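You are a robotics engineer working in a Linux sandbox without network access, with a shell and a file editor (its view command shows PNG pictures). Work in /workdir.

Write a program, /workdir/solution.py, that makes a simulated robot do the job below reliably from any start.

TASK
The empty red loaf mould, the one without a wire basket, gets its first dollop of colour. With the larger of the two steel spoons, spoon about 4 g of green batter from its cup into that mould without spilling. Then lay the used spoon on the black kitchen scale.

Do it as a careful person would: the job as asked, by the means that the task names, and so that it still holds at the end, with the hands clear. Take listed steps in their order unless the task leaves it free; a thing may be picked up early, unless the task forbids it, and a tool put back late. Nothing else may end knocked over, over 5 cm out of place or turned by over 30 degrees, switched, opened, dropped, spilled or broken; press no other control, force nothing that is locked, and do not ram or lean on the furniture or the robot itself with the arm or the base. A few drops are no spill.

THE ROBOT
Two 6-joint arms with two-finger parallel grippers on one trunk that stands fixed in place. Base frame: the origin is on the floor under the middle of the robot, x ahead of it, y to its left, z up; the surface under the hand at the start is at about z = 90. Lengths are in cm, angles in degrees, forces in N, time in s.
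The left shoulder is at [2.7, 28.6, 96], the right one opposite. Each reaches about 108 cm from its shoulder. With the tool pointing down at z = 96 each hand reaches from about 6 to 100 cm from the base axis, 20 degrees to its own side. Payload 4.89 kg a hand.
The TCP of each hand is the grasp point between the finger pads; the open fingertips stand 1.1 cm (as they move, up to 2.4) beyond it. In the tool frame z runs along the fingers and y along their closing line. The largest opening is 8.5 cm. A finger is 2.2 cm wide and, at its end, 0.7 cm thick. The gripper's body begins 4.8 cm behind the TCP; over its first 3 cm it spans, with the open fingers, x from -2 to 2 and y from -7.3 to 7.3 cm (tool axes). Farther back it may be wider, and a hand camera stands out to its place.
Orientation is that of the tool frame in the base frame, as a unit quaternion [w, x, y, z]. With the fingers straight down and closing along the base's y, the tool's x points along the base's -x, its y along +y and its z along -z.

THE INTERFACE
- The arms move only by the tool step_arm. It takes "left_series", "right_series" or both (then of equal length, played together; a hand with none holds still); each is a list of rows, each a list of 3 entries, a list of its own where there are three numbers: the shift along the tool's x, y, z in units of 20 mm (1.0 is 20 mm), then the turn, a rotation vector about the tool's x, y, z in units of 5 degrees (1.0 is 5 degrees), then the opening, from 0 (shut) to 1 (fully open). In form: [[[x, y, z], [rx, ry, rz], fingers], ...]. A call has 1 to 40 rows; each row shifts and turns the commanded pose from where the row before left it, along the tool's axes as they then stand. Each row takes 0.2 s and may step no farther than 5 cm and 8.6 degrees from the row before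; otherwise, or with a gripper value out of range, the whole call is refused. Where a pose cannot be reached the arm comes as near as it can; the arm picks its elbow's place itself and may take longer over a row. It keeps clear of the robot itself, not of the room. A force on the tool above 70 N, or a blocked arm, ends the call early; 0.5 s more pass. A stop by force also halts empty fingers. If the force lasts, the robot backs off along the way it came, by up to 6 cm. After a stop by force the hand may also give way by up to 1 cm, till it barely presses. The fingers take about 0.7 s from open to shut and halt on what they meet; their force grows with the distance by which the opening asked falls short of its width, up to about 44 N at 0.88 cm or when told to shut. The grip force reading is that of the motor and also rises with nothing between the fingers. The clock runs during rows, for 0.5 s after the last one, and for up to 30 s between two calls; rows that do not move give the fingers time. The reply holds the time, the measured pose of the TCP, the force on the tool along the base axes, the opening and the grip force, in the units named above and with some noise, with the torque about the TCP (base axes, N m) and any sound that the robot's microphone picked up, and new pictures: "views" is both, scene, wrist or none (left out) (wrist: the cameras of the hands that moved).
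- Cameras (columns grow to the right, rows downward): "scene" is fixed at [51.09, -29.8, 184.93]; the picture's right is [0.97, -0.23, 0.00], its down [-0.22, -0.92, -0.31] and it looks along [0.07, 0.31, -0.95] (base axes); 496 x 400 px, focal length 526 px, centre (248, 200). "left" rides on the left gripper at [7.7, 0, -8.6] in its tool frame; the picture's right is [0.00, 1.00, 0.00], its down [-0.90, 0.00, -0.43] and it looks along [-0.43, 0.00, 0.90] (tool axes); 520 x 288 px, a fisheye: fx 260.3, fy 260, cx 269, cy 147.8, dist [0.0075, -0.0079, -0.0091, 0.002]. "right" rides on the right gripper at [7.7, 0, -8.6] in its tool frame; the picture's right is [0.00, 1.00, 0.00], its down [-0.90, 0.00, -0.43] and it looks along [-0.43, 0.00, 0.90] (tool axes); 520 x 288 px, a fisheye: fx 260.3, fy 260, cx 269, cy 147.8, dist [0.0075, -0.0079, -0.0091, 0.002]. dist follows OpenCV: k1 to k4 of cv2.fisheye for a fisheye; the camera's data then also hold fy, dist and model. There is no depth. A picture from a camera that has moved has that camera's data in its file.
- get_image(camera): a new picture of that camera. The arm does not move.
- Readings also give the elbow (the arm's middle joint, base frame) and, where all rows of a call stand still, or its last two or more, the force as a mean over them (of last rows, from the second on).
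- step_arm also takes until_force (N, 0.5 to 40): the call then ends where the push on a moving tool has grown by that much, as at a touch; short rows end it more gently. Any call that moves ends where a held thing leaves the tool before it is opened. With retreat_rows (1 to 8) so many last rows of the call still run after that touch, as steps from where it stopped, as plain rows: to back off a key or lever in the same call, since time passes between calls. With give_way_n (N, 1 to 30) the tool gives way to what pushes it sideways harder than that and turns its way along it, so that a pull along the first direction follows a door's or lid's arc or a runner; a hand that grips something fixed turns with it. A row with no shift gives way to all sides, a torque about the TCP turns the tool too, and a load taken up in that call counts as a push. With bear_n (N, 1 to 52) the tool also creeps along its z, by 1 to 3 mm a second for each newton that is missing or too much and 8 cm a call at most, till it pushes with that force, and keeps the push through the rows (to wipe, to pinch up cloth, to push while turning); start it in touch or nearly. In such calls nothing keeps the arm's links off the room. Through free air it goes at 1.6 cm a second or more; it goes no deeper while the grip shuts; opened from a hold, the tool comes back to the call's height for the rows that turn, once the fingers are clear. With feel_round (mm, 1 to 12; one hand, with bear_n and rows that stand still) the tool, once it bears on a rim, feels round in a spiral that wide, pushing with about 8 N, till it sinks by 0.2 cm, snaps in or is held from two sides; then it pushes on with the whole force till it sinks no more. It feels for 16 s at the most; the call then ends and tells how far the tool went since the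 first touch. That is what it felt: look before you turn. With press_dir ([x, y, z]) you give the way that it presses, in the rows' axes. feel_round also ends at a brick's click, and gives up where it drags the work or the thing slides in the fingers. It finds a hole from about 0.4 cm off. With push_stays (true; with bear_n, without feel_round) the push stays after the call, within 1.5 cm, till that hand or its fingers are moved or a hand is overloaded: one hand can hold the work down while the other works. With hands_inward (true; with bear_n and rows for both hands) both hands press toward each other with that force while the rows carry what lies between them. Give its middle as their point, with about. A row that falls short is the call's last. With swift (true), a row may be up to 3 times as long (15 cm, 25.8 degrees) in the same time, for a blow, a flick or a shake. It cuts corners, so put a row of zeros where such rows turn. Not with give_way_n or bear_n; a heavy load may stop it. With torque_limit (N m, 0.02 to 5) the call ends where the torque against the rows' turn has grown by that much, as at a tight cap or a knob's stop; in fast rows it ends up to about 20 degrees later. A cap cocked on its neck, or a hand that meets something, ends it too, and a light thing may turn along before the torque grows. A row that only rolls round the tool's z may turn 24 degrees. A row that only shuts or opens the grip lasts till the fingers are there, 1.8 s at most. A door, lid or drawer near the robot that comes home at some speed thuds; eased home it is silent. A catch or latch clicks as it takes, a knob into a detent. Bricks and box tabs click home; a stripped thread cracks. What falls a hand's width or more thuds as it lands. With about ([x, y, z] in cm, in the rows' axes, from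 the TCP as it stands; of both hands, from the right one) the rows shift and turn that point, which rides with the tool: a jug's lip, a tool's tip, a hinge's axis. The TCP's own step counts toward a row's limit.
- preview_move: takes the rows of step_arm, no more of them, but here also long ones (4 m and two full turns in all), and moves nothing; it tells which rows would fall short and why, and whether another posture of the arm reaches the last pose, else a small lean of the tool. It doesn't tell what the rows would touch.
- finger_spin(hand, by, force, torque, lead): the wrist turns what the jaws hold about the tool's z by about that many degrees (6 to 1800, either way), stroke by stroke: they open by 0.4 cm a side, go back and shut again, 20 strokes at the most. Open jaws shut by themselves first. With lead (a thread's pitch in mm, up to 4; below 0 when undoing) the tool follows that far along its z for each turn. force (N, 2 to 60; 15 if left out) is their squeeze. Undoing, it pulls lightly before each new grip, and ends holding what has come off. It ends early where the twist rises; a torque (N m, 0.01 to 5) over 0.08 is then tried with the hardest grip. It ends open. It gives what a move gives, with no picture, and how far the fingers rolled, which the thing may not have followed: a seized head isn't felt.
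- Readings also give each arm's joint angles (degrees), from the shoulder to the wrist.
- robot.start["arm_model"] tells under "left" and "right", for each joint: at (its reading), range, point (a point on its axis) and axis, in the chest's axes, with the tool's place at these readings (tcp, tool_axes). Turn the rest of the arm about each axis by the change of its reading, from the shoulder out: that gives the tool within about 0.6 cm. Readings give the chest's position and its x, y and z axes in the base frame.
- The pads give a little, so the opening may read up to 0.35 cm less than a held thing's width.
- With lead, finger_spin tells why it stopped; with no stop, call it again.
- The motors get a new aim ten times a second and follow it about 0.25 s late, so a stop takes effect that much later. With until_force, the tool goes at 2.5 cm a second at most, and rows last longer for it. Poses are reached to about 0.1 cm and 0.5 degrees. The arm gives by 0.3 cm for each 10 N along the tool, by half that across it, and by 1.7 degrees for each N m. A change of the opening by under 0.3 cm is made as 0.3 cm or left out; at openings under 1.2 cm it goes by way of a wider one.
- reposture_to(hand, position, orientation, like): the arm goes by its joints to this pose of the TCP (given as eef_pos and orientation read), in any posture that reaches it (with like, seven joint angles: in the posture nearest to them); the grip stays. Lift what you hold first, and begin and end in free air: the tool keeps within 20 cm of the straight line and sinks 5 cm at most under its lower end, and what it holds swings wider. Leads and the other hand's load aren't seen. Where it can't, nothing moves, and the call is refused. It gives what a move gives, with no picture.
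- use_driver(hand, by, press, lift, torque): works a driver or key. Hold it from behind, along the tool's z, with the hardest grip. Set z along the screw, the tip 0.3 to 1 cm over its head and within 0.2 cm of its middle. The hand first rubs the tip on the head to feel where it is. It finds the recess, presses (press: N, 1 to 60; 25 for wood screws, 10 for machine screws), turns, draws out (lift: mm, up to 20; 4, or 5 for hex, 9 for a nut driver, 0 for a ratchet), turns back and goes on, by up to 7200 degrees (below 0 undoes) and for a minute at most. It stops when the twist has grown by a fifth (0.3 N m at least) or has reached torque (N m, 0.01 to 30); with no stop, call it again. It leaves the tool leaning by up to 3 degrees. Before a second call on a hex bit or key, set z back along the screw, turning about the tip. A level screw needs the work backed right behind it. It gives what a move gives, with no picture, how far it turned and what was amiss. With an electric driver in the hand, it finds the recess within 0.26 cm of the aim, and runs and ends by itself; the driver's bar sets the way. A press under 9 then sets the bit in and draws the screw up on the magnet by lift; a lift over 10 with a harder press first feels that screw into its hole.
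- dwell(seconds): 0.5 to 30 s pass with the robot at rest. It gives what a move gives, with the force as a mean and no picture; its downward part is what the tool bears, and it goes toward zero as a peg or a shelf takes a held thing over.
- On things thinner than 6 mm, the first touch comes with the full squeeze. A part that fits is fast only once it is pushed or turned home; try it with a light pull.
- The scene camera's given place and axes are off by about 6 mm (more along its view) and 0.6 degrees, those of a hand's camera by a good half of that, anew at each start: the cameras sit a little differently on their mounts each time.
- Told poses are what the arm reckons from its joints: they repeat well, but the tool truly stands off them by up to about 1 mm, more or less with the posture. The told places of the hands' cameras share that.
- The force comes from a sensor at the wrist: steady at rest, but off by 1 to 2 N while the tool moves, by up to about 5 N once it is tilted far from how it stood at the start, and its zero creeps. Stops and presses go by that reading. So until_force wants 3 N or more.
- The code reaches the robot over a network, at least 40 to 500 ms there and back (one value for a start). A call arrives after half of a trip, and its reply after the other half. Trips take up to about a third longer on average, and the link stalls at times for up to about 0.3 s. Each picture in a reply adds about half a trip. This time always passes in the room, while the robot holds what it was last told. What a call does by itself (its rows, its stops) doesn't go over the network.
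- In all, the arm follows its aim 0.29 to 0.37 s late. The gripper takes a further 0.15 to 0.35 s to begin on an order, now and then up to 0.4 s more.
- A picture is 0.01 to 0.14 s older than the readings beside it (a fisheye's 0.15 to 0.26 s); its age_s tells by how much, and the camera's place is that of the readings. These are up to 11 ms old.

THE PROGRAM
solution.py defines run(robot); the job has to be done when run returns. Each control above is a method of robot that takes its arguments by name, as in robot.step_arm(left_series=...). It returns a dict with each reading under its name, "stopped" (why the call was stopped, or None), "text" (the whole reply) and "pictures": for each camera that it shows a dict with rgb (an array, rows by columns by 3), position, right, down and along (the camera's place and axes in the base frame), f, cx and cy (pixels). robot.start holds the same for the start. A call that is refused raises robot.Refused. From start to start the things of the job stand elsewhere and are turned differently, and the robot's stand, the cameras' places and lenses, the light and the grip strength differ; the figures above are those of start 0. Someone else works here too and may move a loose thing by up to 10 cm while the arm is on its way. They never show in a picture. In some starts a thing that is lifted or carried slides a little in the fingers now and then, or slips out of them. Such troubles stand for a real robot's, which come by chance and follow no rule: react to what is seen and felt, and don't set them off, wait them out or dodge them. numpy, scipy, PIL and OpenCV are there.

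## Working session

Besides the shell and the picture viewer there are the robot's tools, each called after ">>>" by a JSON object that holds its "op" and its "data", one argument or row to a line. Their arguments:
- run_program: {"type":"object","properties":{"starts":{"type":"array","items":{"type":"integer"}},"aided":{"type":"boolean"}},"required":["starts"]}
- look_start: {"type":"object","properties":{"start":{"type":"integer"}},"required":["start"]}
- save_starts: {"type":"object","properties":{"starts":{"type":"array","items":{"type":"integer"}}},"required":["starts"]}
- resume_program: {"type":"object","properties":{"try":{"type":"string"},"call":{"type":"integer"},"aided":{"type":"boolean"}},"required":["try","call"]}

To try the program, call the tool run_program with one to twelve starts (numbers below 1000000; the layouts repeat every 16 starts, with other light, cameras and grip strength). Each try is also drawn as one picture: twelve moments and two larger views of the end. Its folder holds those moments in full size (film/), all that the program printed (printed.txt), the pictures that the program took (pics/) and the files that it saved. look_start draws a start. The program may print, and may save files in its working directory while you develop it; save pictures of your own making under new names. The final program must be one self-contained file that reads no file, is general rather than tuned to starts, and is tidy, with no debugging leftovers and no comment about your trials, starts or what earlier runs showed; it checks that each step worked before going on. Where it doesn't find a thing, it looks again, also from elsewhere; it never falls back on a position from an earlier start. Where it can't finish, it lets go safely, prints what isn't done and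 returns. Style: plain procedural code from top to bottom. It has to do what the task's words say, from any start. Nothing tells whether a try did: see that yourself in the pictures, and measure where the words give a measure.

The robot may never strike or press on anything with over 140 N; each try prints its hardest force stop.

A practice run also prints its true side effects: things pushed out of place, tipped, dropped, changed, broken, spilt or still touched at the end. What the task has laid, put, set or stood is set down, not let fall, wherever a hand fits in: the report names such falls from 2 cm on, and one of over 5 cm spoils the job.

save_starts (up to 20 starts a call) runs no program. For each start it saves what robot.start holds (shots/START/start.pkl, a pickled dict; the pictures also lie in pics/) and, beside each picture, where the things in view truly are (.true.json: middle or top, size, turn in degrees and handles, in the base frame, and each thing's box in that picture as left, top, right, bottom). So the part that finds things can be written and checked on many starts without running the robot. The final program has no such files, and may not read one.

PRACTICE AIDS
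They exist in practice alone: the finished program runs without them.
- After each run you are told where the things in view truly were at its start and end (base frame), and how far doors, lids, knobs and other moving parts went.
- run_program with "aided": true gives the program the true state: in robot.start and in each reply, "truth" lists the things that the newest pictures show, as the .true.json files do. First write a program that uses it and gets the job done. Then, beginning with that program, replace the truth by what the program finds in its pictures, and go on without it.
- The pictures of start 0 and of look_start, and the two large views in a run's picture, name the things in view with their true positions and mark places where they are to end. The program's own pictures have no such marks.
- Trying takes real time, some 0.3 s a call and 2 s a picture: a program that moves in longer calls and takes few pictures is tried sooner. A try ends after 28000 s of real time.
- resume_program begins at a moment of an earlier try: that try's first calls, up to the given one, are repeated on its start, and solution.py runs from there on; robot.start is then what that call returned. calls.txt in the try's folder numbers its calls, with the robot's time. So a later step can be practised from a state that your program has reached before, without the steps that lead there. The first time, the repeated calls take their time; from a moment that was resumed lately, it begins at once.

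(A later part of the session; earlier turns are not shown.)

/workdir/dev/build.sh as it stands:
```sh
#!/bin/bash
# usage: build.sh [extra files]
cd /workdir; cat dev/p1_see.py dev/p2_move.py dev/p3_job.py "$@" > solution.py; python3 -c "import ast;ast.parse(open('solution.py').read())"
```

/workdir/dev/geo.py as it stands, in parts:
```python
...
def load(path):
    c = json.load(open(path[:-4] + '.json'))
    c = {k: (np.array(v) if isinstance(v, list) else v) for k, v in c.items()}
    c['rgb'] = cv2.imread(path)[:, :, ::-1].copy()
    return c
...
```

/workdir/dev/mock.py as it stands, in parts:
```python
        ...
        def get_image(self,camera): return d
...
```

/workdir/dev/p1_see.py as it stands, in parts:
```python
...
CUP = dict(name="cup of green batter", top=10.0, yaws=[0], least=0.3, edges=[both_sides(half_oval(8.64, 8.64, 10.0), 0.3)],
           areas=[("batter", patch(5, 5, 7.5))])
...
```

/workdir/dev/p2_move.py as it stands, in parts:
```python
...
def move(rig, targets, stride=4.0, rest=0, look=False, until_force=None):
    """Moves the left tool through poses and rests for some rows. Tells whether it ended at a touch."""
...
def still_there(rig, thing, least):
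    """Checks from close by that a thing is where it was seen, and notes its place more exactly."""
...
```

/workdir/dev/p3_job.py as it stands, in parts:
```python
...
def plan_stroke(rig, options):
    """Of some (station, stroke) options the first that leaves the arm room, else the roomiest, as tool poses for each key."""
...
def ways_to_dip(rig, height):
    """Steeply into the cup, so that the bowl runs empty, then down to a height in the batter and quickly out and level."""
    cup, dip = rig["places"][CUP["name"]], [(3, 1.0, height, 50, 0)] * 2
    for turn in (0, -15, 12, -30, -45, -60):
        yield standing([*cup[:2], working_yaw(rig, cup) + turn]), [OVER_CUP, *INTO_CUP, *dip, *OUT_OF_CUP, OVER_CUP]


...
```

>>> {"op": "run_program", "data": {
  "starts": [1,4,6,10,12,15,17,20,22,23,26,28],
  "aided": true
}}

```text
start 1: the program ran to its end; ended at 140 s after 49 calls; force stops 0; side effects: none; picture: runs/024_start1/film.png
truly, at the start (base frame, cm): spoon middle [78.7, 62.1, 90.9], turned -85.0 degrees; cup of green batter middle [70.3, 10.9, 95.0], turned -167.0 degrees; empty loaf mould middle [83.8, 6.6, 94.7], turned 93.0 degrees; kitchen scale pan top [76.8, -22.0, 91.8], turned -90.0 degrees; kitchen scale tare button middle [66.4, -27.5, 91.9], slid to -0.0 (shut 0.0, open 0.2); kitchen scale middle [75.0, -22.0, 90.9], turned -90.0 degrees
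truly, at the end (base frame, cm): spoon middle [76.2, -21.2, 92.7], turned -50.0 degrees; cup of green batter middle [70.4, 10.9, 95.0], turned -167.0 degrees; empty loaf mould middle [83.8, 6.6, 94.7], turned 93.0 degrees; kitchen scale pan top [76.8, -22.0, 91.8], turned -90.0 degrees; kitchen scale middle [75.0, -22.0, 90.9], turned -90.0 degrees; kitchen scale tare button middle [66.4, -27.5, 91.9], slid to -0.0 (shut 0.0, open 0.2); lid middle [65.0, -90.5, 110.6], turned -110.0 degrees; wire basket middle [106.4, 10.2, 95.7], turned -79.0 degrees; rainbow soap loaf middle [106.5, 10.0, 95.2]; loaf mould middle [106.5, 10.0, 95.3], turned -79.0 degrees
truly, parts that move: kitchen scale tare button slides from 0 (shut) to 2 (open) mm: -0 at the start, -0 to -0 on the way, -0 at the end; top left drawer unit drawer slides from 0 (shut) to 475 (open) mm: 0 at the start, 0 to 0 on the way, 0 at the end; dial turns from 0 (shut) to 355 (open) degrees: 0 at the start, 0 to 0 on the way, 0 at the end; second left drawer unit drawer slides from 0 (shut) to 475 (open) mm: 0 at the start, 0 to 0 on the way, 0 at the end; hot plate stir dial turns from 0 (shut) to 180 (open) degrees: 0 at the start, 0 to 0 on the way, 0 at the end
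load 3.41; load 3.69; The spoon holds about 3.7 g of batter.
load 0.00; The batter is in the mould and the spoon lies on the scale.

start 4: the program ran to its end; ended at 161 s after 54 calls; force stops 0; side effects: none; picture: runs/024_start4/film.png
truly, at the start (base frame, cm): spoon middle [80.8, 50.6, 90.9], turned 131.0 degrees; cup of green batter middle [69.4, 7.3, 95.0], turned -161.0 degrees; empty loaf mould middle [87.9, 1.0, 94.7], turned -91.0 degrees; kitchen scale pan top [76.8, -27.0, 91.8], turned -90.0 degrees; kitchen scale tare button middle [66.4, -32.5, 91.9], slid to -0.0 (shut 0.0, open 0.2); kitchen scale middle [75.0, -27.0, 90.9], turned -90.0 degrees
truly, at the end (base frame, cm): spoon middle [76.0, -26.0, 92.7], turned -50.0 degrees; cup of green batter middle [69.4, 7.3, 95.0], turned -161.0 degrees; empty loaf mould middle [87.9, 1.0, 94.7], turned -91.0 degrees; kitchen scale pan top [76.8, -27.0, 91.8], turned -90.0 degrees; kitchen scale middle [75.0, -27.0, 90.9], turned -90.0 degrees; kitchen scale tare button middle [66.4, -32.5, 91.9], slid to -0.0 (shut 0.0, open 0.2); wire basket middle [106.4, 5.2, 95.7], turned -79.0 degrees; rainbow soap loaf middle [106.5, 5.0, 95.2]; loaf mould middle [106.5, 5.0, 95.3], turned -79.0 degrees
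truly, parts that move: kitchen scale tare button slides from 0 (shut) to 2 (open) mm: -0 at the start, -0 to -0 on the way, -0 at the end; key of the stick blender slides from 0 (shut) to 3 (open) mm: -0 at the start, -0 to -0 on the way, -0 at the end; top left drawer unit drawer slides from 0 (shut) to 475 (open) mm: 0 at the start, 0 to 0 on the way, 0 at the end; dial turns from 0 (shut) to 355 (open) degrees: 0 at the start, 0 to 0 on the way, 0 at the end; second left drawer unit drawer slides from 0 (shut) to 475 (open) mm: 0 at the start, 0 to 0 on the way, 0 at the end
Setback: the spoon has slipped out of the fingers
load 4.31; The spoon holds about 4.3 g of batter.
load 0.00; The batter is in the mould and the spoon lies on the scale.

start 6: the program ran to its end; ended at 136 s after 46 calls; force stops 0; side effects: none; picture: runs/024_start6/film.png
truly, at the start (base frame, cm): spoon middle [74.3, 46.2, 90.9], turned 14.0 degrees; cup of green batter middle [66.8, 12.3, 95.0], turned -42.0 degrees; empty loaf mould middle [81.7, -2.3, 94.7], turned -84.0 degrees; kitchen scale pan top [76.8, -32.0, 91.8], turned -90.0 degrees; kitchen scale tare button middle [66.4, -37.5, 91.9], slid to -0.0 (shut 0.0, open 0.2); kitchen scale middle [75.0, -32.0, 90.9], turned -90.0 degrees
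truly, at the end (base frame, cm): spoon middle [76.1, -30.7, 92.7], turned -50.0 degrees; cup of green batter middle [66.8, 12.3, 95.0], turned -42.0 degrees; empty loaf mould middle [81.7, -2.3, 94.7], turned -84.0 degrees; kitchen scale pan top [76.8, -32.0, 91.8], turned -90.0 degrees; kitchen scale middle [75.0, -32.0, 90.9], turned -90.0 degrees; kitchen scale tare button middle [66.4, -37.5, 91.9], slid to -0.0 (shut 0.0, open 0.2); wire basket middle [106.4, 0.2, 95.7], turned -79.0 degrees; rainbow soap loaf middle [106.5, -0.1, 95.2]; loaf mould middle [106.5, 0.0, 95.3], turned -79.0 degrees; teal spatula spoon middle [98.0, -42.5, 90.4], turned 6.0 degrees
truly, parts that move: kitchen scale tare button slides from 0 (shut) to 2 (open) mm: -0 at the start, -0 to -0 on the way, -0 at the end; key of the stick blender slides from 0 (shut) to 3 (open) mm: -0 at the start, -0 to -0 on the way, -0 at the end; top left drawer unit drawer slides from 0 (shut) to 475 (open) mm: 0 at the start, 0 to 0 on the way, 0 at the end; dial turns from 0 (shut) to 355 (open) degrees: 0 at the start, 0 to 0 on the way, 0 at the end; second left drawer unit drawer slides from 0 (shut) to 475 (open) mm: 0 at the start, 0 to 0 on the way, 0 at the end
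load 4.12; The spoon holds about 4.1 g of batter.
load 0.00; The batter is in the mould and the spoon lies on the scale.

start 10: the program ran to its end; ended at 265 s after 107 calls; force stops 0; side effects: none; picture: runs/024_start10/film.png
truly, at the start (base frame, cm): spoon middle [77.1, 56.3, 90.9], turned -177.0 degrees; cup of green batter middle [56.0, 5.0, 95.0], turned 93.0 degrees; empty loaf mould middle [80.9, 6.6, 94.7], turned 87.0 degrees; kitchen scale pan top [71.8, -22.0, 91.8], turned -90.0 degrees; kitchen scale tare button middle [61.4, -27.5, 91.9], slid to -0.0 (shut 0.0, open 0.2); kitchen scale middle [70.0, -22.0, 90.9], turned -90.0 degrees; pink spatula spoon middle [86.2, 35.8, 90.4], turned -47.0 degrees
truly, at the end (base frame, cm): spoon middle [71.0, -20.7, 92.7], turned -51.0 degrees; cup of green batter middle [56.0, 5.0, 95.0], turned 93.0 degrees; empty loaf mould middle [80.9, 6.6, 94.7], turned 87.0 degrees; kitchen scale pan top [71.8, -22.0, 91.8], turned -90.0 degrees; kitchen scale middle [70.0, -22.0, 90.9], turned -90.0 degrees; kitchen scale tare button middle [61.4, -27.5, 91.9], slid to -0.0 (shut 0.0, open 0.2); lid middle [60.0, -90.5, 110.6], turned -110.0 degrees; wire basket middle [101.4, 10.2, 95.7], turned -79.0 degrees; rainbow soap loaf middle [101.5, 10.0, 95.2]; loaf mould middle [101.5, 10.0, 95.3], turned -79.0 degrees
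truly, parts that move: kitchen scale tare button slides from 0 (shut) to 2 (open) mm: -0 at the start, -0 to -0 on the way, -0 at the end; top left drawer unit drawer slides from 0 (shut) to 475 (open) mm: 0 at the start, 0 to 0 on the way, 0 at the end; dial turns from 0 (shut) to 355 (open) degrees: 0 at the start, 0 to 0 on the way, 0 at the end; second left drawer unit drawer slides from 0 (shut) to 475 (open) mm: 0 at the start, 0 to 0 on the way, 0 at the end; left bench cupboard door turns from 0 (shut) to 108 (open) degrees: 0 at the start, 0 to 0 on the way, 0 at the end
Setback: the spoon has slipped out of the fingers
Setback: the spoon has slipped out of the fingers
Setback: the spoon has slipped out of the fingers
Setback: the spoon has slipped out of the fingers
load 5.28; load 4.45; The spoon holds about 4.5 g of batter.
load 0.00; The batter is in the mould and the spoon lies on the scale.

start 12: the program ran to its end; ended at 188 s after 55 calls; force stops 0; side effects: none; picture: runs/024_start12/film.png
truly, at the start (base frame, cm): spoon middle [72.2, 35.8, 90.9], turned 55.0 degrees; cup of green batter middle [61.0, 12.2, 95.0], turned -17.0 degrees; empty loaf mould middle [82.0, 1.7, 94.7], turned 91.0 degrees; kitchen scale pan top [76.8, -27.0, 91.8], turned -90.0 degrees; kitchen scale tare button middle [66.4, -32.5, 91.9], slid to -0.0 (shut 0.0, open 0.2); kitchen scale middle [75.0, -27.0, 90.9], turned -90.0 degrees
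truly, at the end (base frame, cm): spoon middle [76.1, -26.1, 92.7], turned -50.0 degrees; cup of green batter middle [61.1, 12.1, 95.0], turned -17.0 degrees; empty loaf mould middle [82.0, 1.7, 94.7], turned 91.0 degrees; kitchen scale pan top [76.8, -27.0, 91.8], turned -90.0 degrees; kitchen scale middle [75.0, -27.0, 90.9], turned -90.0 degrees; kitchen scale tare button middle [66.4, -32.5, 91.9], slid to -0.0 (shut 0.0, open 0.2); wire basket middle [106.4, 5.2, 95.7], turned -79.0 degrees; rainbow soap loaf middle [106.5, 4.9, 95.2]; loaf mould middle [106.5, 5.0, 95.3], turned -79.0 degrees; teal spatula spoon middle [98.0, -37.5, 90.4], turned 6.0 degrees
truly, parts that move: kitchen scale tare button slides from 0 (shut) to 2 (open) mm: -0 at the start, -0 to -0 on the way, -0 at the end; key of the stick blender slides from 0 (shut) to 3 (open) mm: -0 at the start, -0 to -0 on the way, -0 at the end; top left drawer unit drawer slides from 0 (shut) to 475 (open) mm: 0 at the start, 0 to 0 on the way, 0 at the end
Setback: the spoon is no longer where it was seen
load 3.83; The spoon holds about 3.8 g of batter.
load 0.00; The batter is in the mould and the spoon lies on the scale.

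start 15: the program ran to its end; ended at 180 s after 55 calls; force stops 0; side effects: none; picture: runs/024_start15/film.png
truly, at the start (base frame, cm): spoon middle [65.5, 34.7, 90.9], turned 40.0 degrees; cup of green batter middle [65.3, -4.5, 95.0], turned 3.0 degrees; empty loaf mould middle [84.8, -2.6, 94.7], turned 103.0 degrees; kitchen scale pan top [76.8, -32.0, 91.8], turned -90.0 degrees; kitchen scale tare button middle [66.4, -37.5, 91.9], slid to -0.0 (shut 0.0, open 0.2); kitchen scale middle [75.0, -32.0, 90.9], turned -90.0 degrees
truly, at the end (base frame, cm): spoon middle [76.0, -30.6, 92.7], turned -51.0 degrees; cup of green batter middle [65.4, -4.6, 95.0], turned 3.0 degrees; empty loaf mould middle [84.8, -2.6, 94.7], turned 103.0 degrees; kitchen scale pan top [76.8, -32.0, 91.8], turned -90.0 degrees; kitchen scale middle [75.0, -32.0, 90.9], turned -90.0 degrees; kitchen scale tare button middle [66.4, -37.5, 91.9], slid to -0.0 (shut 0.0, open 0.2); wire basket middle [106.4, 0.2, 95.7], turned -79.0 degrees; rainbow soap loaf middle [106.5, -0.1, 95.2]; loaf mould middle [106.5, 0.0, 95.3], turned -79.0 degrees; teal spatula spoon middle [98.0, -42.5, 90.4], turned 6.0 degrees
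truly, parts that move: kitchen scale tare button slides from 0 (shut) to 2 (open) mm: -0 at the start, -0 to -0 on the way, -0 at the end; top left drawer unit drawer slides from 0 (shut) to 475 (open) mm: 0 at the start, 0 to 0 on the way, 0 at the end
Setback: the spoon is no longer where it was seen
load 4.23; The spoon holds about 4.2 g of batter.
load 0.00; The batter is in the mould and the spoon lies on the scale.

start 17: the program ran to its end; ended at 144 s after 48 calls; force stops 0; side effects: none; picture: runs/024_start17/film.png
truly, at the start (base frame, cm): spoon middle [78.7, 62.1, 90.9], turned -85.0 degrees; cup of green batter middle [70.3, 10.9, 95.0], turned -167.0 degrees; empty loaf mould middle [83.8, 6.6, 94.7], turned 93.0 degrees; kitchen scale pan top [76.8, -22.0, 91.8], turned -90.0 degrees; kitchen scale tare button middle [66.4, -27.5, 91.9], slid to -0.0 (shut 0.0, open 0.2); kitchen scale middle [75.0, -22.0, 90.9], turned -90.0 degrees
truly, at the end (base frame, cm): spoon middle [76.6, -20.5, 92.7], turned -70.0 degrees; cup of green batter middle [70.3, 10.9, 95.0], turned -166.0 degrees; empty loaf mould middle [83.8, 6.6, 94.7], turned 93.0 degrees; kitchen scale pan top [76.8, -22.0, 91.8], turned -90.0 degrees; kitchen scale middle [75.0, -22.0, 90.9], turned -90.0 degrees; kitchen scale tare button middle [66.4, -27.5, 91.9], slid to -0.0 (shut 0.0, open 0.2); wire basket middle [106.4, 10.2, 95.7], turned -79.0 degrees; rainbow soap loaf middle [106.5, 10.0, 95.2]; lid middle [65.0, -90.5, 110.6], turned -110.0 degrees; loaf mould middle [106.5, 10.0, 95.3], turned -79.0 degrees
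truly, parts that move: kitchen scale tare button slides from 0 (shut) to 2 (open) mm: -0 at the start, -0 to -0 on the way, -0 at the end; top left drawer unit drawer slides from 0 (shut) to 475 (open) mm: 0 at the start, 0 to 0 on the way, 0 at the end; dial turns from 0 (shut) to 355 (open) degrees: 0 at the start, 0 to 0 on the way, 0 at the end; second left drawer unit drawer slides from 0 (shut) to 475 (open) mm: 0 at the start, 0 to 0 on the way, 0 at the end; hot plate stir dial turns from 0 (shut) to 180 (open) degrees: 0 at the start, 0 to 0 on the way, 0 at the end
load 4.91; load 3.81; The spoon holds about 3.8 g of batter.
load 0.00; The batter is in the mould and the spoon lies on the scale.

start 20: the program ran to its end; ended at 219 s after 72 calls; force stops 0; side effects: none; picture: runs/024_start20/film.png
truly, at the start (base frame, cm): spoon middle [80.8, 50.6, 90.9], turned 131.0 degrees; cup of green batter middle [69.4, 7.3, 95.0], turned -161.0 degrees; empty loaf mould middle [87.9, 1.0, 94.7], turned -91.0 degrees; kitchen scale pan top [76.8, -27.0, 91.8], turned -90.0 degrees; kitchen scale tare button middle [66.4, -32.5, 91.9], slid to -0.0 (shut 0.0, open 0.2); kitchen scale middle [75.0, -27.0, 90.9], turned -90.0 degrees; pink spatula spoon middle [91.2, 30.8, 90.4], turned -47.0 degrees
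truly, at the end (base frame, cm): spoon middle [76.1, -26.1, 92.7], turned -50.0 degrees; cup of green batter middle [69.4, 7.3, 95.0], turned -161.0 degrees; empty loaf mould middle [87.9, 1.0, 94.7], turned -91.0 degrees; kitchen scale pan top [76.8, -27.0, 91.8], turned -90.0 degrees; kitchen scale middle [75.0, -27.0, 90.9], turned -90.0 degrees; kitchen scale tare button middle [66.4, -32.5, 91.9], slid to -0.0 (shut 0.0, open 0.2); wire basket middle [106.4, 5.2, 95.7], turned -79.0 degrees; rainbow soap loaf middle [106.5, 4.9, 95.2]; loaf mould middle [106.5, 5.0, 95.3], turned -79.0 degrees; teal spatula spoon middle [98.0, -37.5, 90.4], turned 6.0 degrees
truly, parts that move: kitchen scale tare button slides from 0 (shut) to 2 (open) mm: -0 at the start, -0 to -0 on the way, -0 at the end; top left drawer unit drawer slides from 0 (shut) to 475 (open) mm: 0 at the start, 0 to 0 on the way, 0 at the end; dial turns from 0 (shut) to 355 (open) degrees: 0 at the start, 0 to 0 on the way, 0 at the end; second left drawer unit drawer slides from 0 (shut) to 475 (open) mm: 0 at the start, 0 to 0 on the way, 0 at the end
Setback: the spoon has slipped out of the fingers
Setback: the spoon has slipped out of the fingers
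load 3.37; load 3.69; The spoon holds about 3.7 g of batter.
load 0.00; The batter is in the mould and the spoon lies on the scale.

start 22: the program ran to its end; ended at 148 s after 48 calls; force stops 0; side effects: none; picture: runs/024_start22/film.png
truly, at the start (base frame, cm): spoon middle [74.3, 46.2, 90.9], turned 14.0 degrees; cup of green batter middle [66.8, 12.3, 95.0], turned -42.0 degrees; empty loaf mould middle [81.7, -2.3, 94.7], turned -84.0 degrees; kitchen scale pan top [76.8, -32.0, 91.8], turned -90.0 degrees; kitchen scale tare button middle [66.4, -37.5, 91.9], slid to -0.0 (shut 0.0, open 0.2)
truly, at the end (base frame, cm): spoon middle [76.0, -30.7, 92.7], turned -50.0 degrees; cup of green batter middle [66.8, 12.3, 95.0], turned -42.0 degrees; empty loaf mould middle [81.7, -2.3, 94.7], turned -84.0 degrees; kitchen scale pan top [76.8, -32.0, 91.8], turned -90.0 degrees; kitchen scale middle [75.0, -32.0, 90.9], turned -90.0 degrees; kitchen scale tare button middle [66.4, -37.5, 91.9], slid to -0.0 (shut 0.0, open 0.2); wire basket middle [106.4, 0.2, 95.7], turned -79.0 degrees; rainbow soap loaf middle [106.5, -0.1, 95.2]; loaf mould middle [106.5, 0.0, 95.3], turned -79.0 degrees; teal spatula spoon middle [98.0, -42.5, 90.4], turned 6.0 degrees
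truly, parts that move: kitchen scale tare button slides from 0 (shut) to 2 (open) mm: -0 at the start, -0 to -0 on the way, -0 at the end; top left drawer unit drawer slides from 0 (shut) to 475 (open) mm: 0 at the start, 0 to 0 on the way, 0 at the end; dial turns from 0 (shut) to 355 (open) degrees: 0 at the start, 0 to 0 on the way, 0 at the end; second left drawer unit drawer slides from 0 (shut) to 475 (open) mm: 0 at the start, 0 to 0 on the way, 0 at the end
load 4.92; load 4.43; The spoon holds about 4.4 g of batter.
load 0.00; The batter is in the mould and the spoon lies on the scale.

start 23: the program ran to its end; ended at 206 s after 59 calls; force stops 0; side effects: none; picture: runs/024_start23/film.png
truly, at the start (base frame, cm): spoon middle [90.7, 48.2, 90.9], turned 31.0 degrees; cup of green batter middle [69.3, -9.2, 95.0], turned 135.0 degrees; empty loaf mould middle [85.0, 5.0, 94.7], turned -90.0 degrees; kitchen scale pan top [76.8, -27.0, 91.8], turned -90.0 degrees; kitchen scale tare button middle [66.4, -32.5, 91.9], slid to -0.0 (shut 0.0, open 0.2); kitchen scale middle [75.0, -27.0, 90.9], turned -90.0 degrees
truly, at the end (base frame, cm): spoon middle [76.1, -25.5, 92.7], turned -60.0 degrees; cup of green batter middle [71.5, -11.9, 95.0], turned 132.0 degrees; empty loaf mould middle [85.0, 5.0, 94.7], turned -90.0 degrees; kitchen scale pan top [76.8, -27.0, 91.8], turned -90.0 degrees; kitchen scale middle [75.0, -27.0, 90.9], turned -90.0 degrees; kitchen scale tare button middle [66.4, -32.5, 91.9], slid to -0.0 (shut 0.0, open 0.2); wire basket middle [106.4, 5.2, 95.7], turned -79.0 degrees; rainbow soap loaf middle [106.5, 5.0, 95.2]; loaf mould middle [106.5, 5.0, 95.3], turned -79.0 degrees
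truly, parts that move: kitchen scale tare button slides from 0 (shut) to 2 (open) mm: -0 at the start, -0 to -0 on the way, -0 at the end; key of the stick blender slides from 0 (shut) to 3 (open) mm: -0 at the start, -0 to -0 on the way, -0 at the end; dial turns from 0 (shut) to 355 (open) degrees: 0 at the start, 0 to 0 on the way, 0 at the end; top left drawer unit drawer slides from 0 (shut) to 475 (open) mm: 0 at the start, 0 to 0 on the way, 0 at the end
Setback: the spoon is no longer where it was seen
load 5.00; load 4.08; The spoon holds about 4.1 g of batter.
load 0.00; The batter is in the mould and the spoon lies on the scale.

start 26: the program ran to its end; ended at 134 s after 44 calls; force stops 0; side effects: none; picture: runs/024_start26/film.png
truly, at the start (base frame, cm): spoon middle [77.1, 56.3, 90.9], turned -177.0 degrees; cup of green batter middle [56.0, 5.0, 95.0], turned 93.0 degrees; empty loaf mould middle [80.9, 6.6, 94.7], turned 87.0 degrees; kitchen scale pan top [71.8, -22.0, 91.8], turned -90.0 degrees; kitchen scale tare button middle [61.4, -27.5, 91.9], slid to -0.0 (shut 0.0, open 0.2)
truly, at the end (base frame, cm): spoon middle [71.0, -20.6, 92.7], turned -50.0 degrees; cup of green batter middle [56.0, 5.0, 95.0], turned 93.0 degrees; empty loaf mould middle [80.9, 6.6, 94.7], turned 87.0 degrees; kitchen scale pan top [71.8, -22.0, 91.8], turned -90.0 degrees; kitchen scale middle [70.0, -22.0, 90.9], turned -90.0 degrees; kitchen scale tare button middle [61.4, -27.5, 91.9], slid to -0.0 (shut 0.0, open 0.2); lid middle [60.0, -90.5, 110.6], turned -110.0 degrees; wire basket middle [101.4, 10.2, 95.7], turned -79.0 degrees; rainbow soap loaf middle [101.5, 9.9, 95.2]; loaf mould middle [101.5, 10.0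, 95.3], turned -79.0 degrees
truly, parts that move: kitchen scale tare button slides from 0 (shut) to 2 (open) mm: -0 at the start, -0 to -0 on the way, -0 at the end; top left drawer unit drawer slides from 0 (shut) to 475 (open) mm: 0 at the start, 0 to 0 on the way, 0 at the end; dial turns from 0 (shut) to 355 (open) degrees: 0 at the start, 0 to 0 on the way, 0 at the end; second left drawer unit drawer slides from 0 (shut) to 475 (open) mm: 0 at the start, 0 to 0 on the way, 0 at the end
load 4.23; The spoon holds about 4.2 g of batter.
load 0.00; The batter is in the mould and the spoon lies on the scale.

start 28: the program ran to its end; ended at 197 s after 63 calls; force stops 0; side effects: none; picture: runs/024_start28/film.png
truly, at the start (base frame, cm): spoon middle [72.2, 35.8, 90.9], turned 55.0 degrees; cup of green batter middle [61.0, 12.2, 95.0], turned -17.0 degrees; empty loaf mould middle [82.0, 1.7, 94.7], turned 91.0 degrees; kitchen scale pan top [76.8, -27.0, 91.8], turned -90.0 degrees; kitchen scale tare button middle [66.4, -32.5, 91.9], slid to -0.0 (shut 0.0, open 0.2); kitchen scale middle [75.0, -27.0, 90.9], turned -90.0 degrees
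truly, at the end (base frame, cm): spoon middle [76.0, -25.8, 92.7], turned -50.0 degrees; cup of green batter middle [61.1, 12.2, 95.0], turned -17.0 degrees; empty loaf mould middle [82.0, 1.7, 94.7], turned 91.0 degrees; kitchen scale pan top [76.8, -27.0, 91.8], turned -90.0 degrees; kitchen scale middle [75.0, -27.0, 90.9], turned -90.0 degrees; kitchen scale tare button middle [66.4, -32.5, 91.9], slid to -0.0 (shut 0.0, open 0.2); wire basket middle [106.4, 5.2, 95.7], turned -79.0 degrees; rainbow soap loaf middle [106.5, 5.0, 95.2]; loaf mould middle [106.5, 5.0, 95.3], turned -79.0 degrees
truly, parts that move: kitchen scale tare button slides from 0 (shut) to 2 (open) mm: -0 at the start, -0 to -0 on the way, -0 at the end
Setback: the spoon is no longer where it was seen
load 4.58; load 3.42; load 3.92; The spoon holds about 3.9 g of batter.
load 0.00; The batter is in the mould and the spoon lies on the scale.
```

```bash
cd /workdir; cut -c1-200 runs/024_start23/log.txt | tail -42; tail -32 runs/024_start23/calls.txt | cut -c1-200; ls runs/024_start23
```

```text
find hand kitchen scale [ 75.05 -26.71  -0.35] 0.72 next 0.24 err [0.05 0.29] -0.3 tilt 0
find scene empty mould [85.52  4.76 90.51] 0.82 next 0.38 
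find hand empty mould [84.86  5.13 89.54] 0.68 next 0.26 err [-0.14  0.13] -0.5 tilt 0
find scene cup of green batter [69.47 -9.74  0.  ] 0.84 next 0.79 
find hand cup of green batter [69.14 -9.45  0.  ] 0.79 next 0.43 err [-0.16 -0.25] 0.0 tilt 0
find scene large spoon [90.38 47.96 30.71] 0.32 next 0.22 
find hand large spoon [90.24 48.25 30.6 ] 0.41 next 0.14 err [-0.46  0.05] -0.4 tilt 0
near large spoon [90.49 47.45 31.37] 0.16 err [4.69 5.75] -0.6 tilt 0
  t 52.8 [88.03 46.88 96.01] open 2.97 0.0 F [0.5, -0.2, -0.4] None
find hand large spoon [85.61 41.53 35.46] 0.29 next 0.10 err [-0.19 -0.17] 3.5 tilt 0
find hand large spoon [85.6  41.46 35.24] 0.43 next 0.34 err [-0.2  -0.24] 3.2 tilt 0
near large spoon [85.74 41.6  32.83] 0.61 err [-0.06 -0.1 ] 0.8 tilt 0
  t 90.2 [86.89 42.33 92.38] open 2.97 0.1 F [0.3, -0.5, 0.5] stopped in row 14 (left hand): the force on the tool changed
  t 93.7 [86.95 42.34 92.59] open 0.64 28.4 F [0.6, -0.3, -0.3] None
set_down [86.82 40.76 92.6 ] lean 0
  t 112.4 [86.79 40.77 92.58] open 0.64 29.1 F [0.2, -0.2, 0.1] None
  t 114.5 [86.79 40.77 92.58] open 3.0 0.1 F [0.6, -0.2, -0.1] None
find hand large spoon [ 85.43  41.49 328.45] 0.34 next 0.12 err [-0.27  0.09] -1.5 tilt 0
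near large spoon [ 85.57  41.5  329.01] 0.67 err [-0.13  0.1 ] -1.0 tilt 0
  t 131.7 [86.04 41.25 92.53] open 3.0 0.1 F [0.4, 1.4, 0.8] stopped in row 14 (left hand): the force on the tool changed
  t 135.2 [86.06 41.22 92.72] open 0.64 29.0 F [0.7, 1.2, 0.1] None
  t 138.1 [86.02 41.21 95.78] open 0.64 29.4 F [0.5, 0.9, -0.4] None
hold t 138.1 True [0. 0. 0. 0. 0. 0.] 0.55 open 0.64 centre err [-0.16  0.09  0.03] tilt 2 est 0
hold t 143.8 True [0. 0. 0. 0. 0. 0.] 0.50 open 0.64 centre err [-0.03  0.09  0.3 ] tilt 5 est 0
near cup of green batter [69.26 -9.18  0.  ] 0.86 err [-0.04  0.02] 0.0 tilt 0
hold t 154.1 True [0. 0. 0. 0. 0. 0.] 0.61 open 0.64 centre err [0.01 0.11 0.23] tilt 5 est 0
load 5.00 0.61
hold t 156.5 True [0. 0. 0. 0. 0. 0.] 0.66 open 0.64 centre err [-0.    0.09  0.28] tilt 4 est 0
near cup of green batter [69.23 -9.16  0.  ] 0.89 err [-0.07  0.04] 0.0 tilt 0
hold t 166.9 True [ 0.07 -0.11 -0.02 -0.11  9.74  3.38] 0.64 open 0.64 centre err [-0.12  0.03  0.48] tilt 3 est 10
load 4.08 0.64
hold t 170.6 True [ 0.07 -0.11 -0.02 -0.11  9.74  3.38] 0.72 open 0.64 centre err [-0.19  0.15  0.49] tilt 7 est 0
near empty mould [84.84  5.07 90.27] 0.79 err [-0.16  0.07] 0.3 tilt 0
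hold t 184.1 True [ 0.07 -0.11 -0.02 -0.11  9.74  3.38] 0.61 open 0.59 centre err [-0.11  0.07  0.71] tilt 3 est 0
load 0.00 0.61
dollop True 186.4
hold t 190.6 True [ 0.07 -0.11 -0.02 -0.11  9.74  3.38] 0.76 open 0.59 centre err [-0.1   0.04  0.64] tilt 3 est 0
near kitchen scale [ 74.97 -26.84  -0.52] 0.95 err [-0.03  0.16] -0.5 tilt 0
set_down [ 76.5  -26.01  95.69] lean 38
  t 198.8 [ 76.58 -25.91  95.33] open 0.59 29.1 F [0.1, 0.7, 0.9] None
  t 201.0 [ 76.58 -25.92  95.34] open 3.0 0.1 F [0.3, 0.8, 1.0] None
find hand large spoon [ 76.06 -25.47 299.65] 0.75 next 0.26 err [-0.04  0.03] -0.3 tilt 0
28 107.0 s step_arm
29 111.0 s step_arm
30 112.4 s dwell
31 114.5 s step_arm
32 116.7 s step_arm
33 120.2 s step_arm
34 124.7 s step_arm
35 127.5 s step_arm
36 131.7 s step_arm
37 132.8 s step_arm
38 135.2 s step_arm
39 136.7 s step_arm
40 138.1 s step_arm
41 143.8 s step_arm
42 147.4 s step_arm
43 149.6 s step_arm
44 154.1 s step_arm
45 156.5 s step_arm
46 160.2 s step_arm
47 162.3 s step_arm
48 166.9 s step_arm
49 170.6 s step_arm
50 180.4 s step_arm
51 184.1 s step_arm
52 186.4 s step_arm
53 190.6 s step_arm
54 193.3 s step_arm
55 197.4 s step_arm
56 198.8 s dwell
57 201.0 s step_arm
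58 203.2 s step_arm
59 205.9 s step_arm
calls.txt
d01_find_scale.pkl
d02_find_mould.pkl
d03_find_batter.pkl
d04_find_spoon.pkl
d05_near_spoon.pkl
d06_find_spoon.pkl
d07_find_spoon.pkl
d08_near_spoon.pkl
d09_find_spoon.pkl
d10_near_spoon.pkl
d11_hold.pkl
d12_hold.pkl
d13_near_batter.pkl
d14_hold.pkl
d15_load.pkl
d16_hold.pkl
d17_near_batter.pkl
d18_hold.pkl
d19_load.pkl
d20_hold.pkl
d21_near_mould.pkl
d22_hold.pkl
d23_load.pkl
d24_dollop.pkl
d25_hold.pkl
d26_near_scale.pkl
d27_find_spoon.pkl
film
film.png
log.txt
pics
printed.txt
solution.py
```

View /workdir/runs/024_start23/film.png

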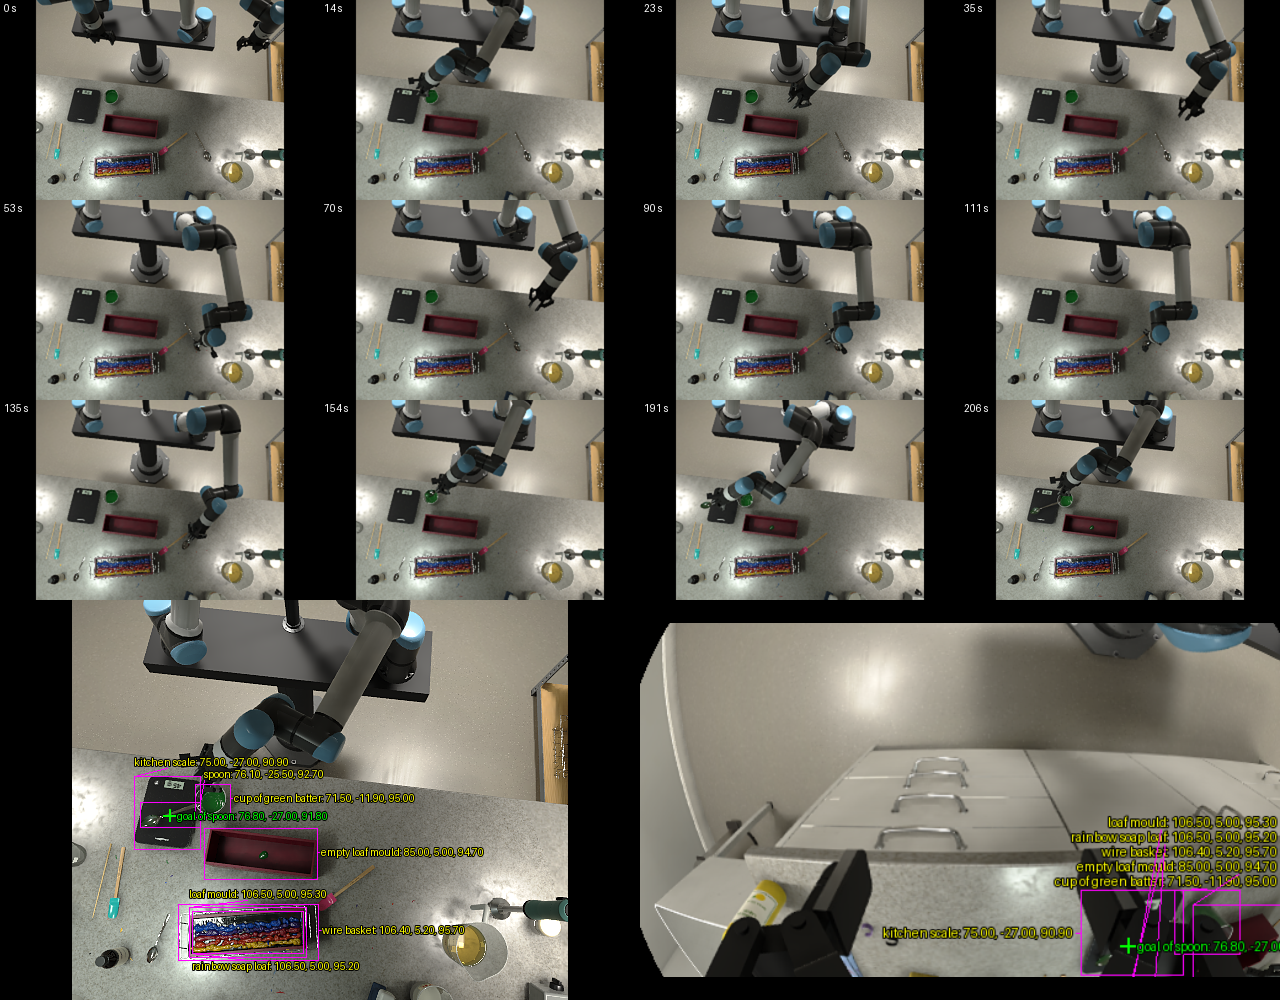

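```bash
cd /workdir; python3 - <<'E'
import pickle,glob
for s in (23,12,15,28,1):
  print(s)
  for f in sorted(glob.glob(f'runs/024_start{s}/d*.pkl')):
    r=pickle.load(open(f,'rb')); T={t['name']:t for t in r['now'].get('truth') or []}
    c=T.get('cup of green batter'); sp=T.get('spoon')
    if s==23 and f>'runs/024_start23/d11' or 'load' in f: print(' ',f.split('/')[-1],r['now']['t'],c and (c['centre'],c['tilt']),sp and sp['tilt'],r['now']['left_contact_force'],r['now']['left_joint angles'])
E
ls runs/024_start23/pics runs/024_start23/film
```

```text
23
  d11_hold.pkl 136.7 ([69.3, -9.2, 95.0], 0) 2 [0.8, 1.0, -0.4] [-17.7, 34.7, 0.0, 88.5, 152.4, 61.3, 139.2]
  d12_hold.pkl 143.8 ([69.3, -9.2, 95.0], 0) 5 [0.3, 1.1, 0.4] [18.0, 21.7, 0.0, 91.8, 143.6, 62.5, 141.2]
  d13_near_batter.pkl 143.8 ([69.3, -9.2, 95.0], 0) 5 [0.3, 1.1, 0.4] [18.0, 21.7, 0.0, 91.8, 143.6, 62.5, 141.2]
  d14_hold.pkl 154.1 ([69.3, -9.2, 95.0], 0) 5 [0.4, 0.8, 0.3] [17.7, 21.9, 0.0, 90.9, 142.4, 62.2, 141.0]
  d15_load.pkl 154.1 ([69.3, -9.2, 95.0], 0) 5 [0.4, 0.8, 0.3] [17.7, 21.9, 0.0, 90.9, 142.4, 62.2, 141.0]
  d16_hold.pkl 156.5 ([69.3, -9.2, 95.0], 0) 4 [0.6, 1.0, 0.3] [17.8, 21.7, 0.0, 91.8, 144.0, 62.4, 141.7]
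  d17_near_batter.pkl 156.5 ([69.3, -9.2, 95.0], 0) 4 [0.6, 1.0, 0.3] [17.8, 21.7, 0.0, 91.8, 144.0, 62.4, 141.7]
  d18_hold.pkl 166.9 ([71.5, -11.9, 95.0], 0) 3 [0.4, 0.9, 0.6] [17.7, 21.8, 0.0, 91.6, 143.6, 62.2, 141.6]
  d19_load.pkl 166.9 ([71.5, -11.9, 95.0], 0) 3 [0.4, 0.9, 0.6] [17.7, 21.8, 0.0, 91.6, 143.6, 62.2, 141.6]
  d20_hold.pkl 170.6 ([71.5, -11.9, 95.0], 0) 7 [0.4, 1.3, 0.5] [3.5, 29.6, 0.0, 83.7, 150.9, 54.4, 147.0]
  d21_near_mould.pkl 170.6 ([71.5, -11.9, 95.0], 0) 7 [0.4, 1.3, 0.5] [3.5, 29.6, 0.0, 83.7, 150.9, 54.4, 147.0]
  d22_hold.pkl 184.1 ([71.5, -11.9, 95.0], 0) 3 [0.6, 0.9, 0.7] [3.3, 30.3, 0.0, 84.9, 152.0, 54.0, 146.6]
  d23_load.pkl 184.1 ([71.5, -11.9, 95.0], 0) 3 [0.6, 0.9, 0.7] [3.3, 30.3, 0.0, 84.9, 152.0, 54.0, 146.6]
  d24_dollop.pkl 186.4 ([71.5, -11.9, 95.0], 0) 3 [0.5, 1.4, 0.6] [5.2, 28.3, 0.0, 88.2, 154.8, 55.2, 148.4]
  d25_hold.pkl 190.6 ([71.5, -11.9, 95.0], 0) 3 [-0.3, 0.8, 1.6] [27.9, 54.3, 0.0, 43.2, 137.2, 56.7, 151.1]
  d26_near_scale.pkl 190.6 ([71.5, -11.9, 95.0], 0) 3 [-0.3, 0.8, 1.6] [27.9, 54.3, 0.0, 43.2, 137.2, 56.7, 151.1]
  d27_find_spoon.pkl 205.9 ([71.5, -11.9, 95.0], 0) 0 [0.0, 0.6, 0.9] [22.6, 29.8, 0.0, 70.6, 130.3, 61.6, 140.3]
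12
  d15_load.pkl 148.2 ([61.1, 12.1, 95.0], 0) 6 [0.3, 0.1, -2.6] [-1.6, -3.2, 0.0, 120.2, 142.8, 58.3, 132.4]
  d19_load.pkl 166.3 ([61.1, 12.1, 95.0], 0) 3 [0.5, 0.4, -2.7] [8.9, 28.4, 0.0, 79.5, 138.9, 63.6, 143.2]
15
  d15_load.pkl 141.7 ([65.4, -4.6, 95.0], 0) 8 [0.1, 1.3, 1.8] [14.6, 14.2, 0.0, 101.6, 145.0, 61.6, 139.5]
  d19_load.pkl 158.5 ([65.4, -4.6, 95.0], 0) 9 [-0.5, 0.5, 2.0] [11.4, 34.3, 0.0, 70.1, 136.0, 64.1, 144.8]
28
  d15_load.pkl 136.1 ([61.0, 12.2, 95.0], 0) 7 [0.1, 0.2, -0.2] [-2.1, -3.5, 0.0, 120.2, 141.8, 57.9, 131.7]
  d19_load.pkl 148.0 ([61.0, 12.2, 95.0], 0) 6 [0.3, -0.3, 0.3] [-2.0, -3.4, 0.0, 120.4, 142.5, 57.8, 132.2]
  d23_load.pkl 159.9 ([61.1, 12.2, 95.0], 0) 6 [0.9, 0.4, -1.0] [-1.9, -3.4, 0.0, 120.2, 142.3, 58.2, 132.0]
  d27_load.pkl 177.3 ([61.1, 12.2, 95.0], 0) 6 [0.4, -0.2, 0.0] [8.6, 28.1, 0.0, 80.1, 139.3, 63.7, 143.6]
1
  d13_load.pkl 94.1 ([70.3, 10.9, 95.0], 0) 2 [1.0, 1.4, 0.5] [0.5, 9.0, 0.0, 107.8, 145.2, 60.7, 137.6]
  d17_load.pkl 105.4 ([70.4, 10.9, 95.0], 0) 3 [0.7, 1.3, -0.3] [0.6, 9.0, 0.0, 107.7, 144.8, 60.8, 137.8]
  d21_load.pkl 121.0 ([70.4, 10.9, 95.0], 0) 6 [1.2, 1.4, 0.0] [4.8, 27.5, 0.0, 81.0, 139.5, 62.8, 143.2]
runs/024_start23/film:
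00_0s.png
01_14s.png
02_23s.png
03_35s.png
04_53s.png
05_70s.png
06_90s.png
07_111s.png
08_135s.png
09_154s.png
10_191s.png
11_206s.png

runs/024_start23/pics:
000_left.json
000_left.png
000_right.json
000_right.png
000_scene.json
000_scene.png
002_scene.json
002_scene.png
003_left.json
003_left.png
005_scene.json
005_scene.png
006_left.json
006_left.png
008_scene.json
008_scene.png
009_left.json
009_left.png
010_scene.json
010_scene.png
011_left.json
011_left.png
013_scene.json
013_scene.png
017_left.json
017_left.png
023_left.json
023_left.png
024_left.json
024_left.png
026_scene.json
026_scene.png
030_left.json
030_left.png
044_left.json
044_left.png
047_left.json
047_left.png
054_left.json
054_left.png
055_left.json
055_left.png
059_left.json
059_left.png
061_left.json
061_left.png
065_left.json
065_left.png
066_left.json
066_left.png
069_left.json
069_left.png
070_left.json
070_left.png
071_left.json
071_left.png
079_left.json
079_left.png
```

```bash
cd /workdir; cat > dev/x8.py <<'E'


def run(robot):
    import pickle
    r = robot.get_image(camera="left")
    T = {t["name"]: t for t in r["truth"]}
    print(robot.start["t"], robot.start["left_eef_pos"], robot.start["left_contact_force"], T.get("cup of green batter"), T.get("spoon"))
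    pickle.dump((robot.start, r), open("state.pkl", "wb"))
E
dev/build.sh dev/x8.py
```

```text
(no output)
```

>>> {"op": "resume_program", "data": {
  "try": "024_start23",
  "call": 47,
  "aided": true
}}

```text
start 23: the program ran to its end; ended at 163 s after 1 calls; force stops 0; side effects: dessert spoon is still touched; picture: runs/025_start23/film.png
truly, at the start (base frame, cm): spoon middle [90.7, 48.2, 90.9], turned 31.0 degrees; cup of green batter middle [69.3, -9.2, 95.0], turned 135.0 degrees; empty loaf mould middle [85.0, 5.0, 94.7], turned -90.0 degrees; kitchen scale pan top [76.8, -27.0, 91.8], turned -90.0 degrees; kitchen scale tare button middle [66.4, -32.5, 91.9], slid to -0.0 (shut 0.0, open 0.2); kitchen scale middle [75.0, -27.0, 90.9], turned -90.0 degrees
truly, at the end (base frame, cm): spoon middle [67.1, -5.0, 103.6], turned -64.0 degrees; cup of green batter middle [69.3, -9.2, 95.0], turned 135.0 degrees; empty loaf mould middle [85.0, 5.0, 94.7], turned -90.0 degrees; kitchen scale pan top [76.8, -27.0, 91.8], turned -90.0 degrees; kitchen scale middle [75.0, -27.0, 90.9], turned -90.0 degrees; wire basket middle [106.4, 5.2, 95.7], turned -79.0 degrees; rainbow soap loaf middle [106.5, 5.0, 95.2]; loaf mould middle [106.5, 5.0, 95.3], turned -79.0 degrees
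truly, parts that move: kitchen scale tare button slides from 0 (shut) to 2 (open) mm: -0 at the start, -0 to -0 on the way, -0 at the end; key of the stick blender slides from 0 (shut) to 3 (open) mm: -0 at the start, -0 to -0 on the way, -0 at the end; dial turns from 0 (shut) to 355 (open) degrees: 0 at the start, 0 to 0 on the way, 0 at the end; top left drawer unit drawer slides from 0 (shut) to 475 (open) mm: 0 at the start, 0 to 0 on the way, 0 at the end
162.3 [68.0, -6.69, 104.62] [0.8, -0.2, -0.7] {'name': 'cup of green batter', 'centre': [69.3, -9.2, 95.0], 'size': [8.8, 8.6, 10.0], 'yaw': 135.0, 'tilt': 0, 'foot_top_z': [90.0, 100.0]} {'name': 'spoon', 'centre': [67.1, -5.0, 103.6], 'size': [18.9, 3.9, 1.8], 'yaw': -64.0, 'tilt': 55, 'foot_top_z': [95.3, 112.0], 'handles': [[66.5, -3.6, 105.8]]}
```

```bash
cd /workdir; cat dev/p1_see.py dev/p2_move.py dev/p3_job.py > /tmp/base.py; cat > /tmp/mk.py <<'E'
import pickle,sys
exec(open('/tmp/base.py').read())
rig=pickle.load(open('runs/024_start23/d17_near_batter.pkl','rb'))
still_there(rig,CUP,0.5)
legs=plan_stroke(rig,ways_to_dip(rig,6.7))
P=[p.tolist() for p in sum(legs[3:],[])]
cuts=eval(sys.argv[1])
open('dev/x8.py','w').write(f'''

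P = np.array({P})
def run(robot):
    rig = dict(robot=robot, now=robot.start, fingers=0.0, hold=np.eye(4))
    cuts = {cuts}
    for a, b in zip(cuts, cuts[1:]):
        move(rig, list(P[a:b]), look=True)
        T = {{t["name"]: t for t in rig["now"]["truth"]}}; c, s = T.get("cup of green batter"), T.get("spoon")
        print(b, rig["now"]["t"], rig["now"]["left_eef_pos"], P[b-1][:3, 3].round(2), rig["now"]["left_contact_force"], c and c["centre"], s and (s["centre"], s["tilt"]))
''')
print(len(P), [len(l) for l in legs])
E
python3 /tmp/mk.py "[0,16]"; dev/build.sh dev/x8.py
```

```text
16 [1, 7, 4, 2, 3, 3, 1, 1, 3, 3]
```

>>> {"op": "resume_program", "data": {
  "try": "024_start23",
  "call": 47,
  "aided": true
}}

```text
start 23: the program ran to its end; ended at 167 s after 1 calls; force stops 0; side effects: spilled 6 ml or g; dessert spoon is still touched; something was spilt; picture: runs/026_start23/film.png
truly, at the start (base frame, cm): spoon middle [90.7, 48.2, 90.9], turned 31.0 degrees; cup of green batter middle [69.3, -9.2, 95.0], turned 135.0 degrees; empty loaf mould middle [85.0, 5.0, 94.7], turned -90.0 degrees; kitchen scale pan top [76.8, -27.0, 91.8], turned -90.0 degrees; kitchen scale tare button middle [66.4, -32.5, 91.9], slid to -0.0 (shut 0.0, open 0.2); kitchen scale middle [75.0, -27.0, 90.9], turned -90.0 degrees
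truly, at the end (base frame, cm): spoon middle [65.9, -2.4, 103.6], turned -64.0 degrees; cup of green batter middle [69.3, -9.2, 95.0], turned 135.0 degrees; empty loaf mould middle [85.0, 5.0, 94.7], turned -90.0 degrees; kitchen scale pan top [76.8, -27.0, 91.8], turned -90.0 degrees; kitchen scale middle [75.0, -27.0, 90.9], turned -90.0 degrees; kitchen scale tare button middle [66.4, -32.5, 91.9], slid to -0.0 (shut 0.0, open 0.2); wire basket middle [106.4, 5.2, 95.7], turned -79.0 degrees; rainbow soap loaf middle [106.5, 5.0, 95.2]; loaf mould middle [106.5, 5.0, 95.3], turned -79.0 degrees; pink spatula spoon middle [91.2, 30.8, 90.4], turned -47.0 degrees
truly, parts that move: kitchen scale tare button slides from 0 (shut) to 2 (open) mm: -0 at the start, -0 to -0 on the way, -0 at the end
16 166.8 [66.3, -3.16, 106.46] [ 66.29  -3.15 106.45] [0.2, 1.1, 0.3] [69.3, -9.2, 95.0] ([65.9, -2.4, 103.6], 8)
```

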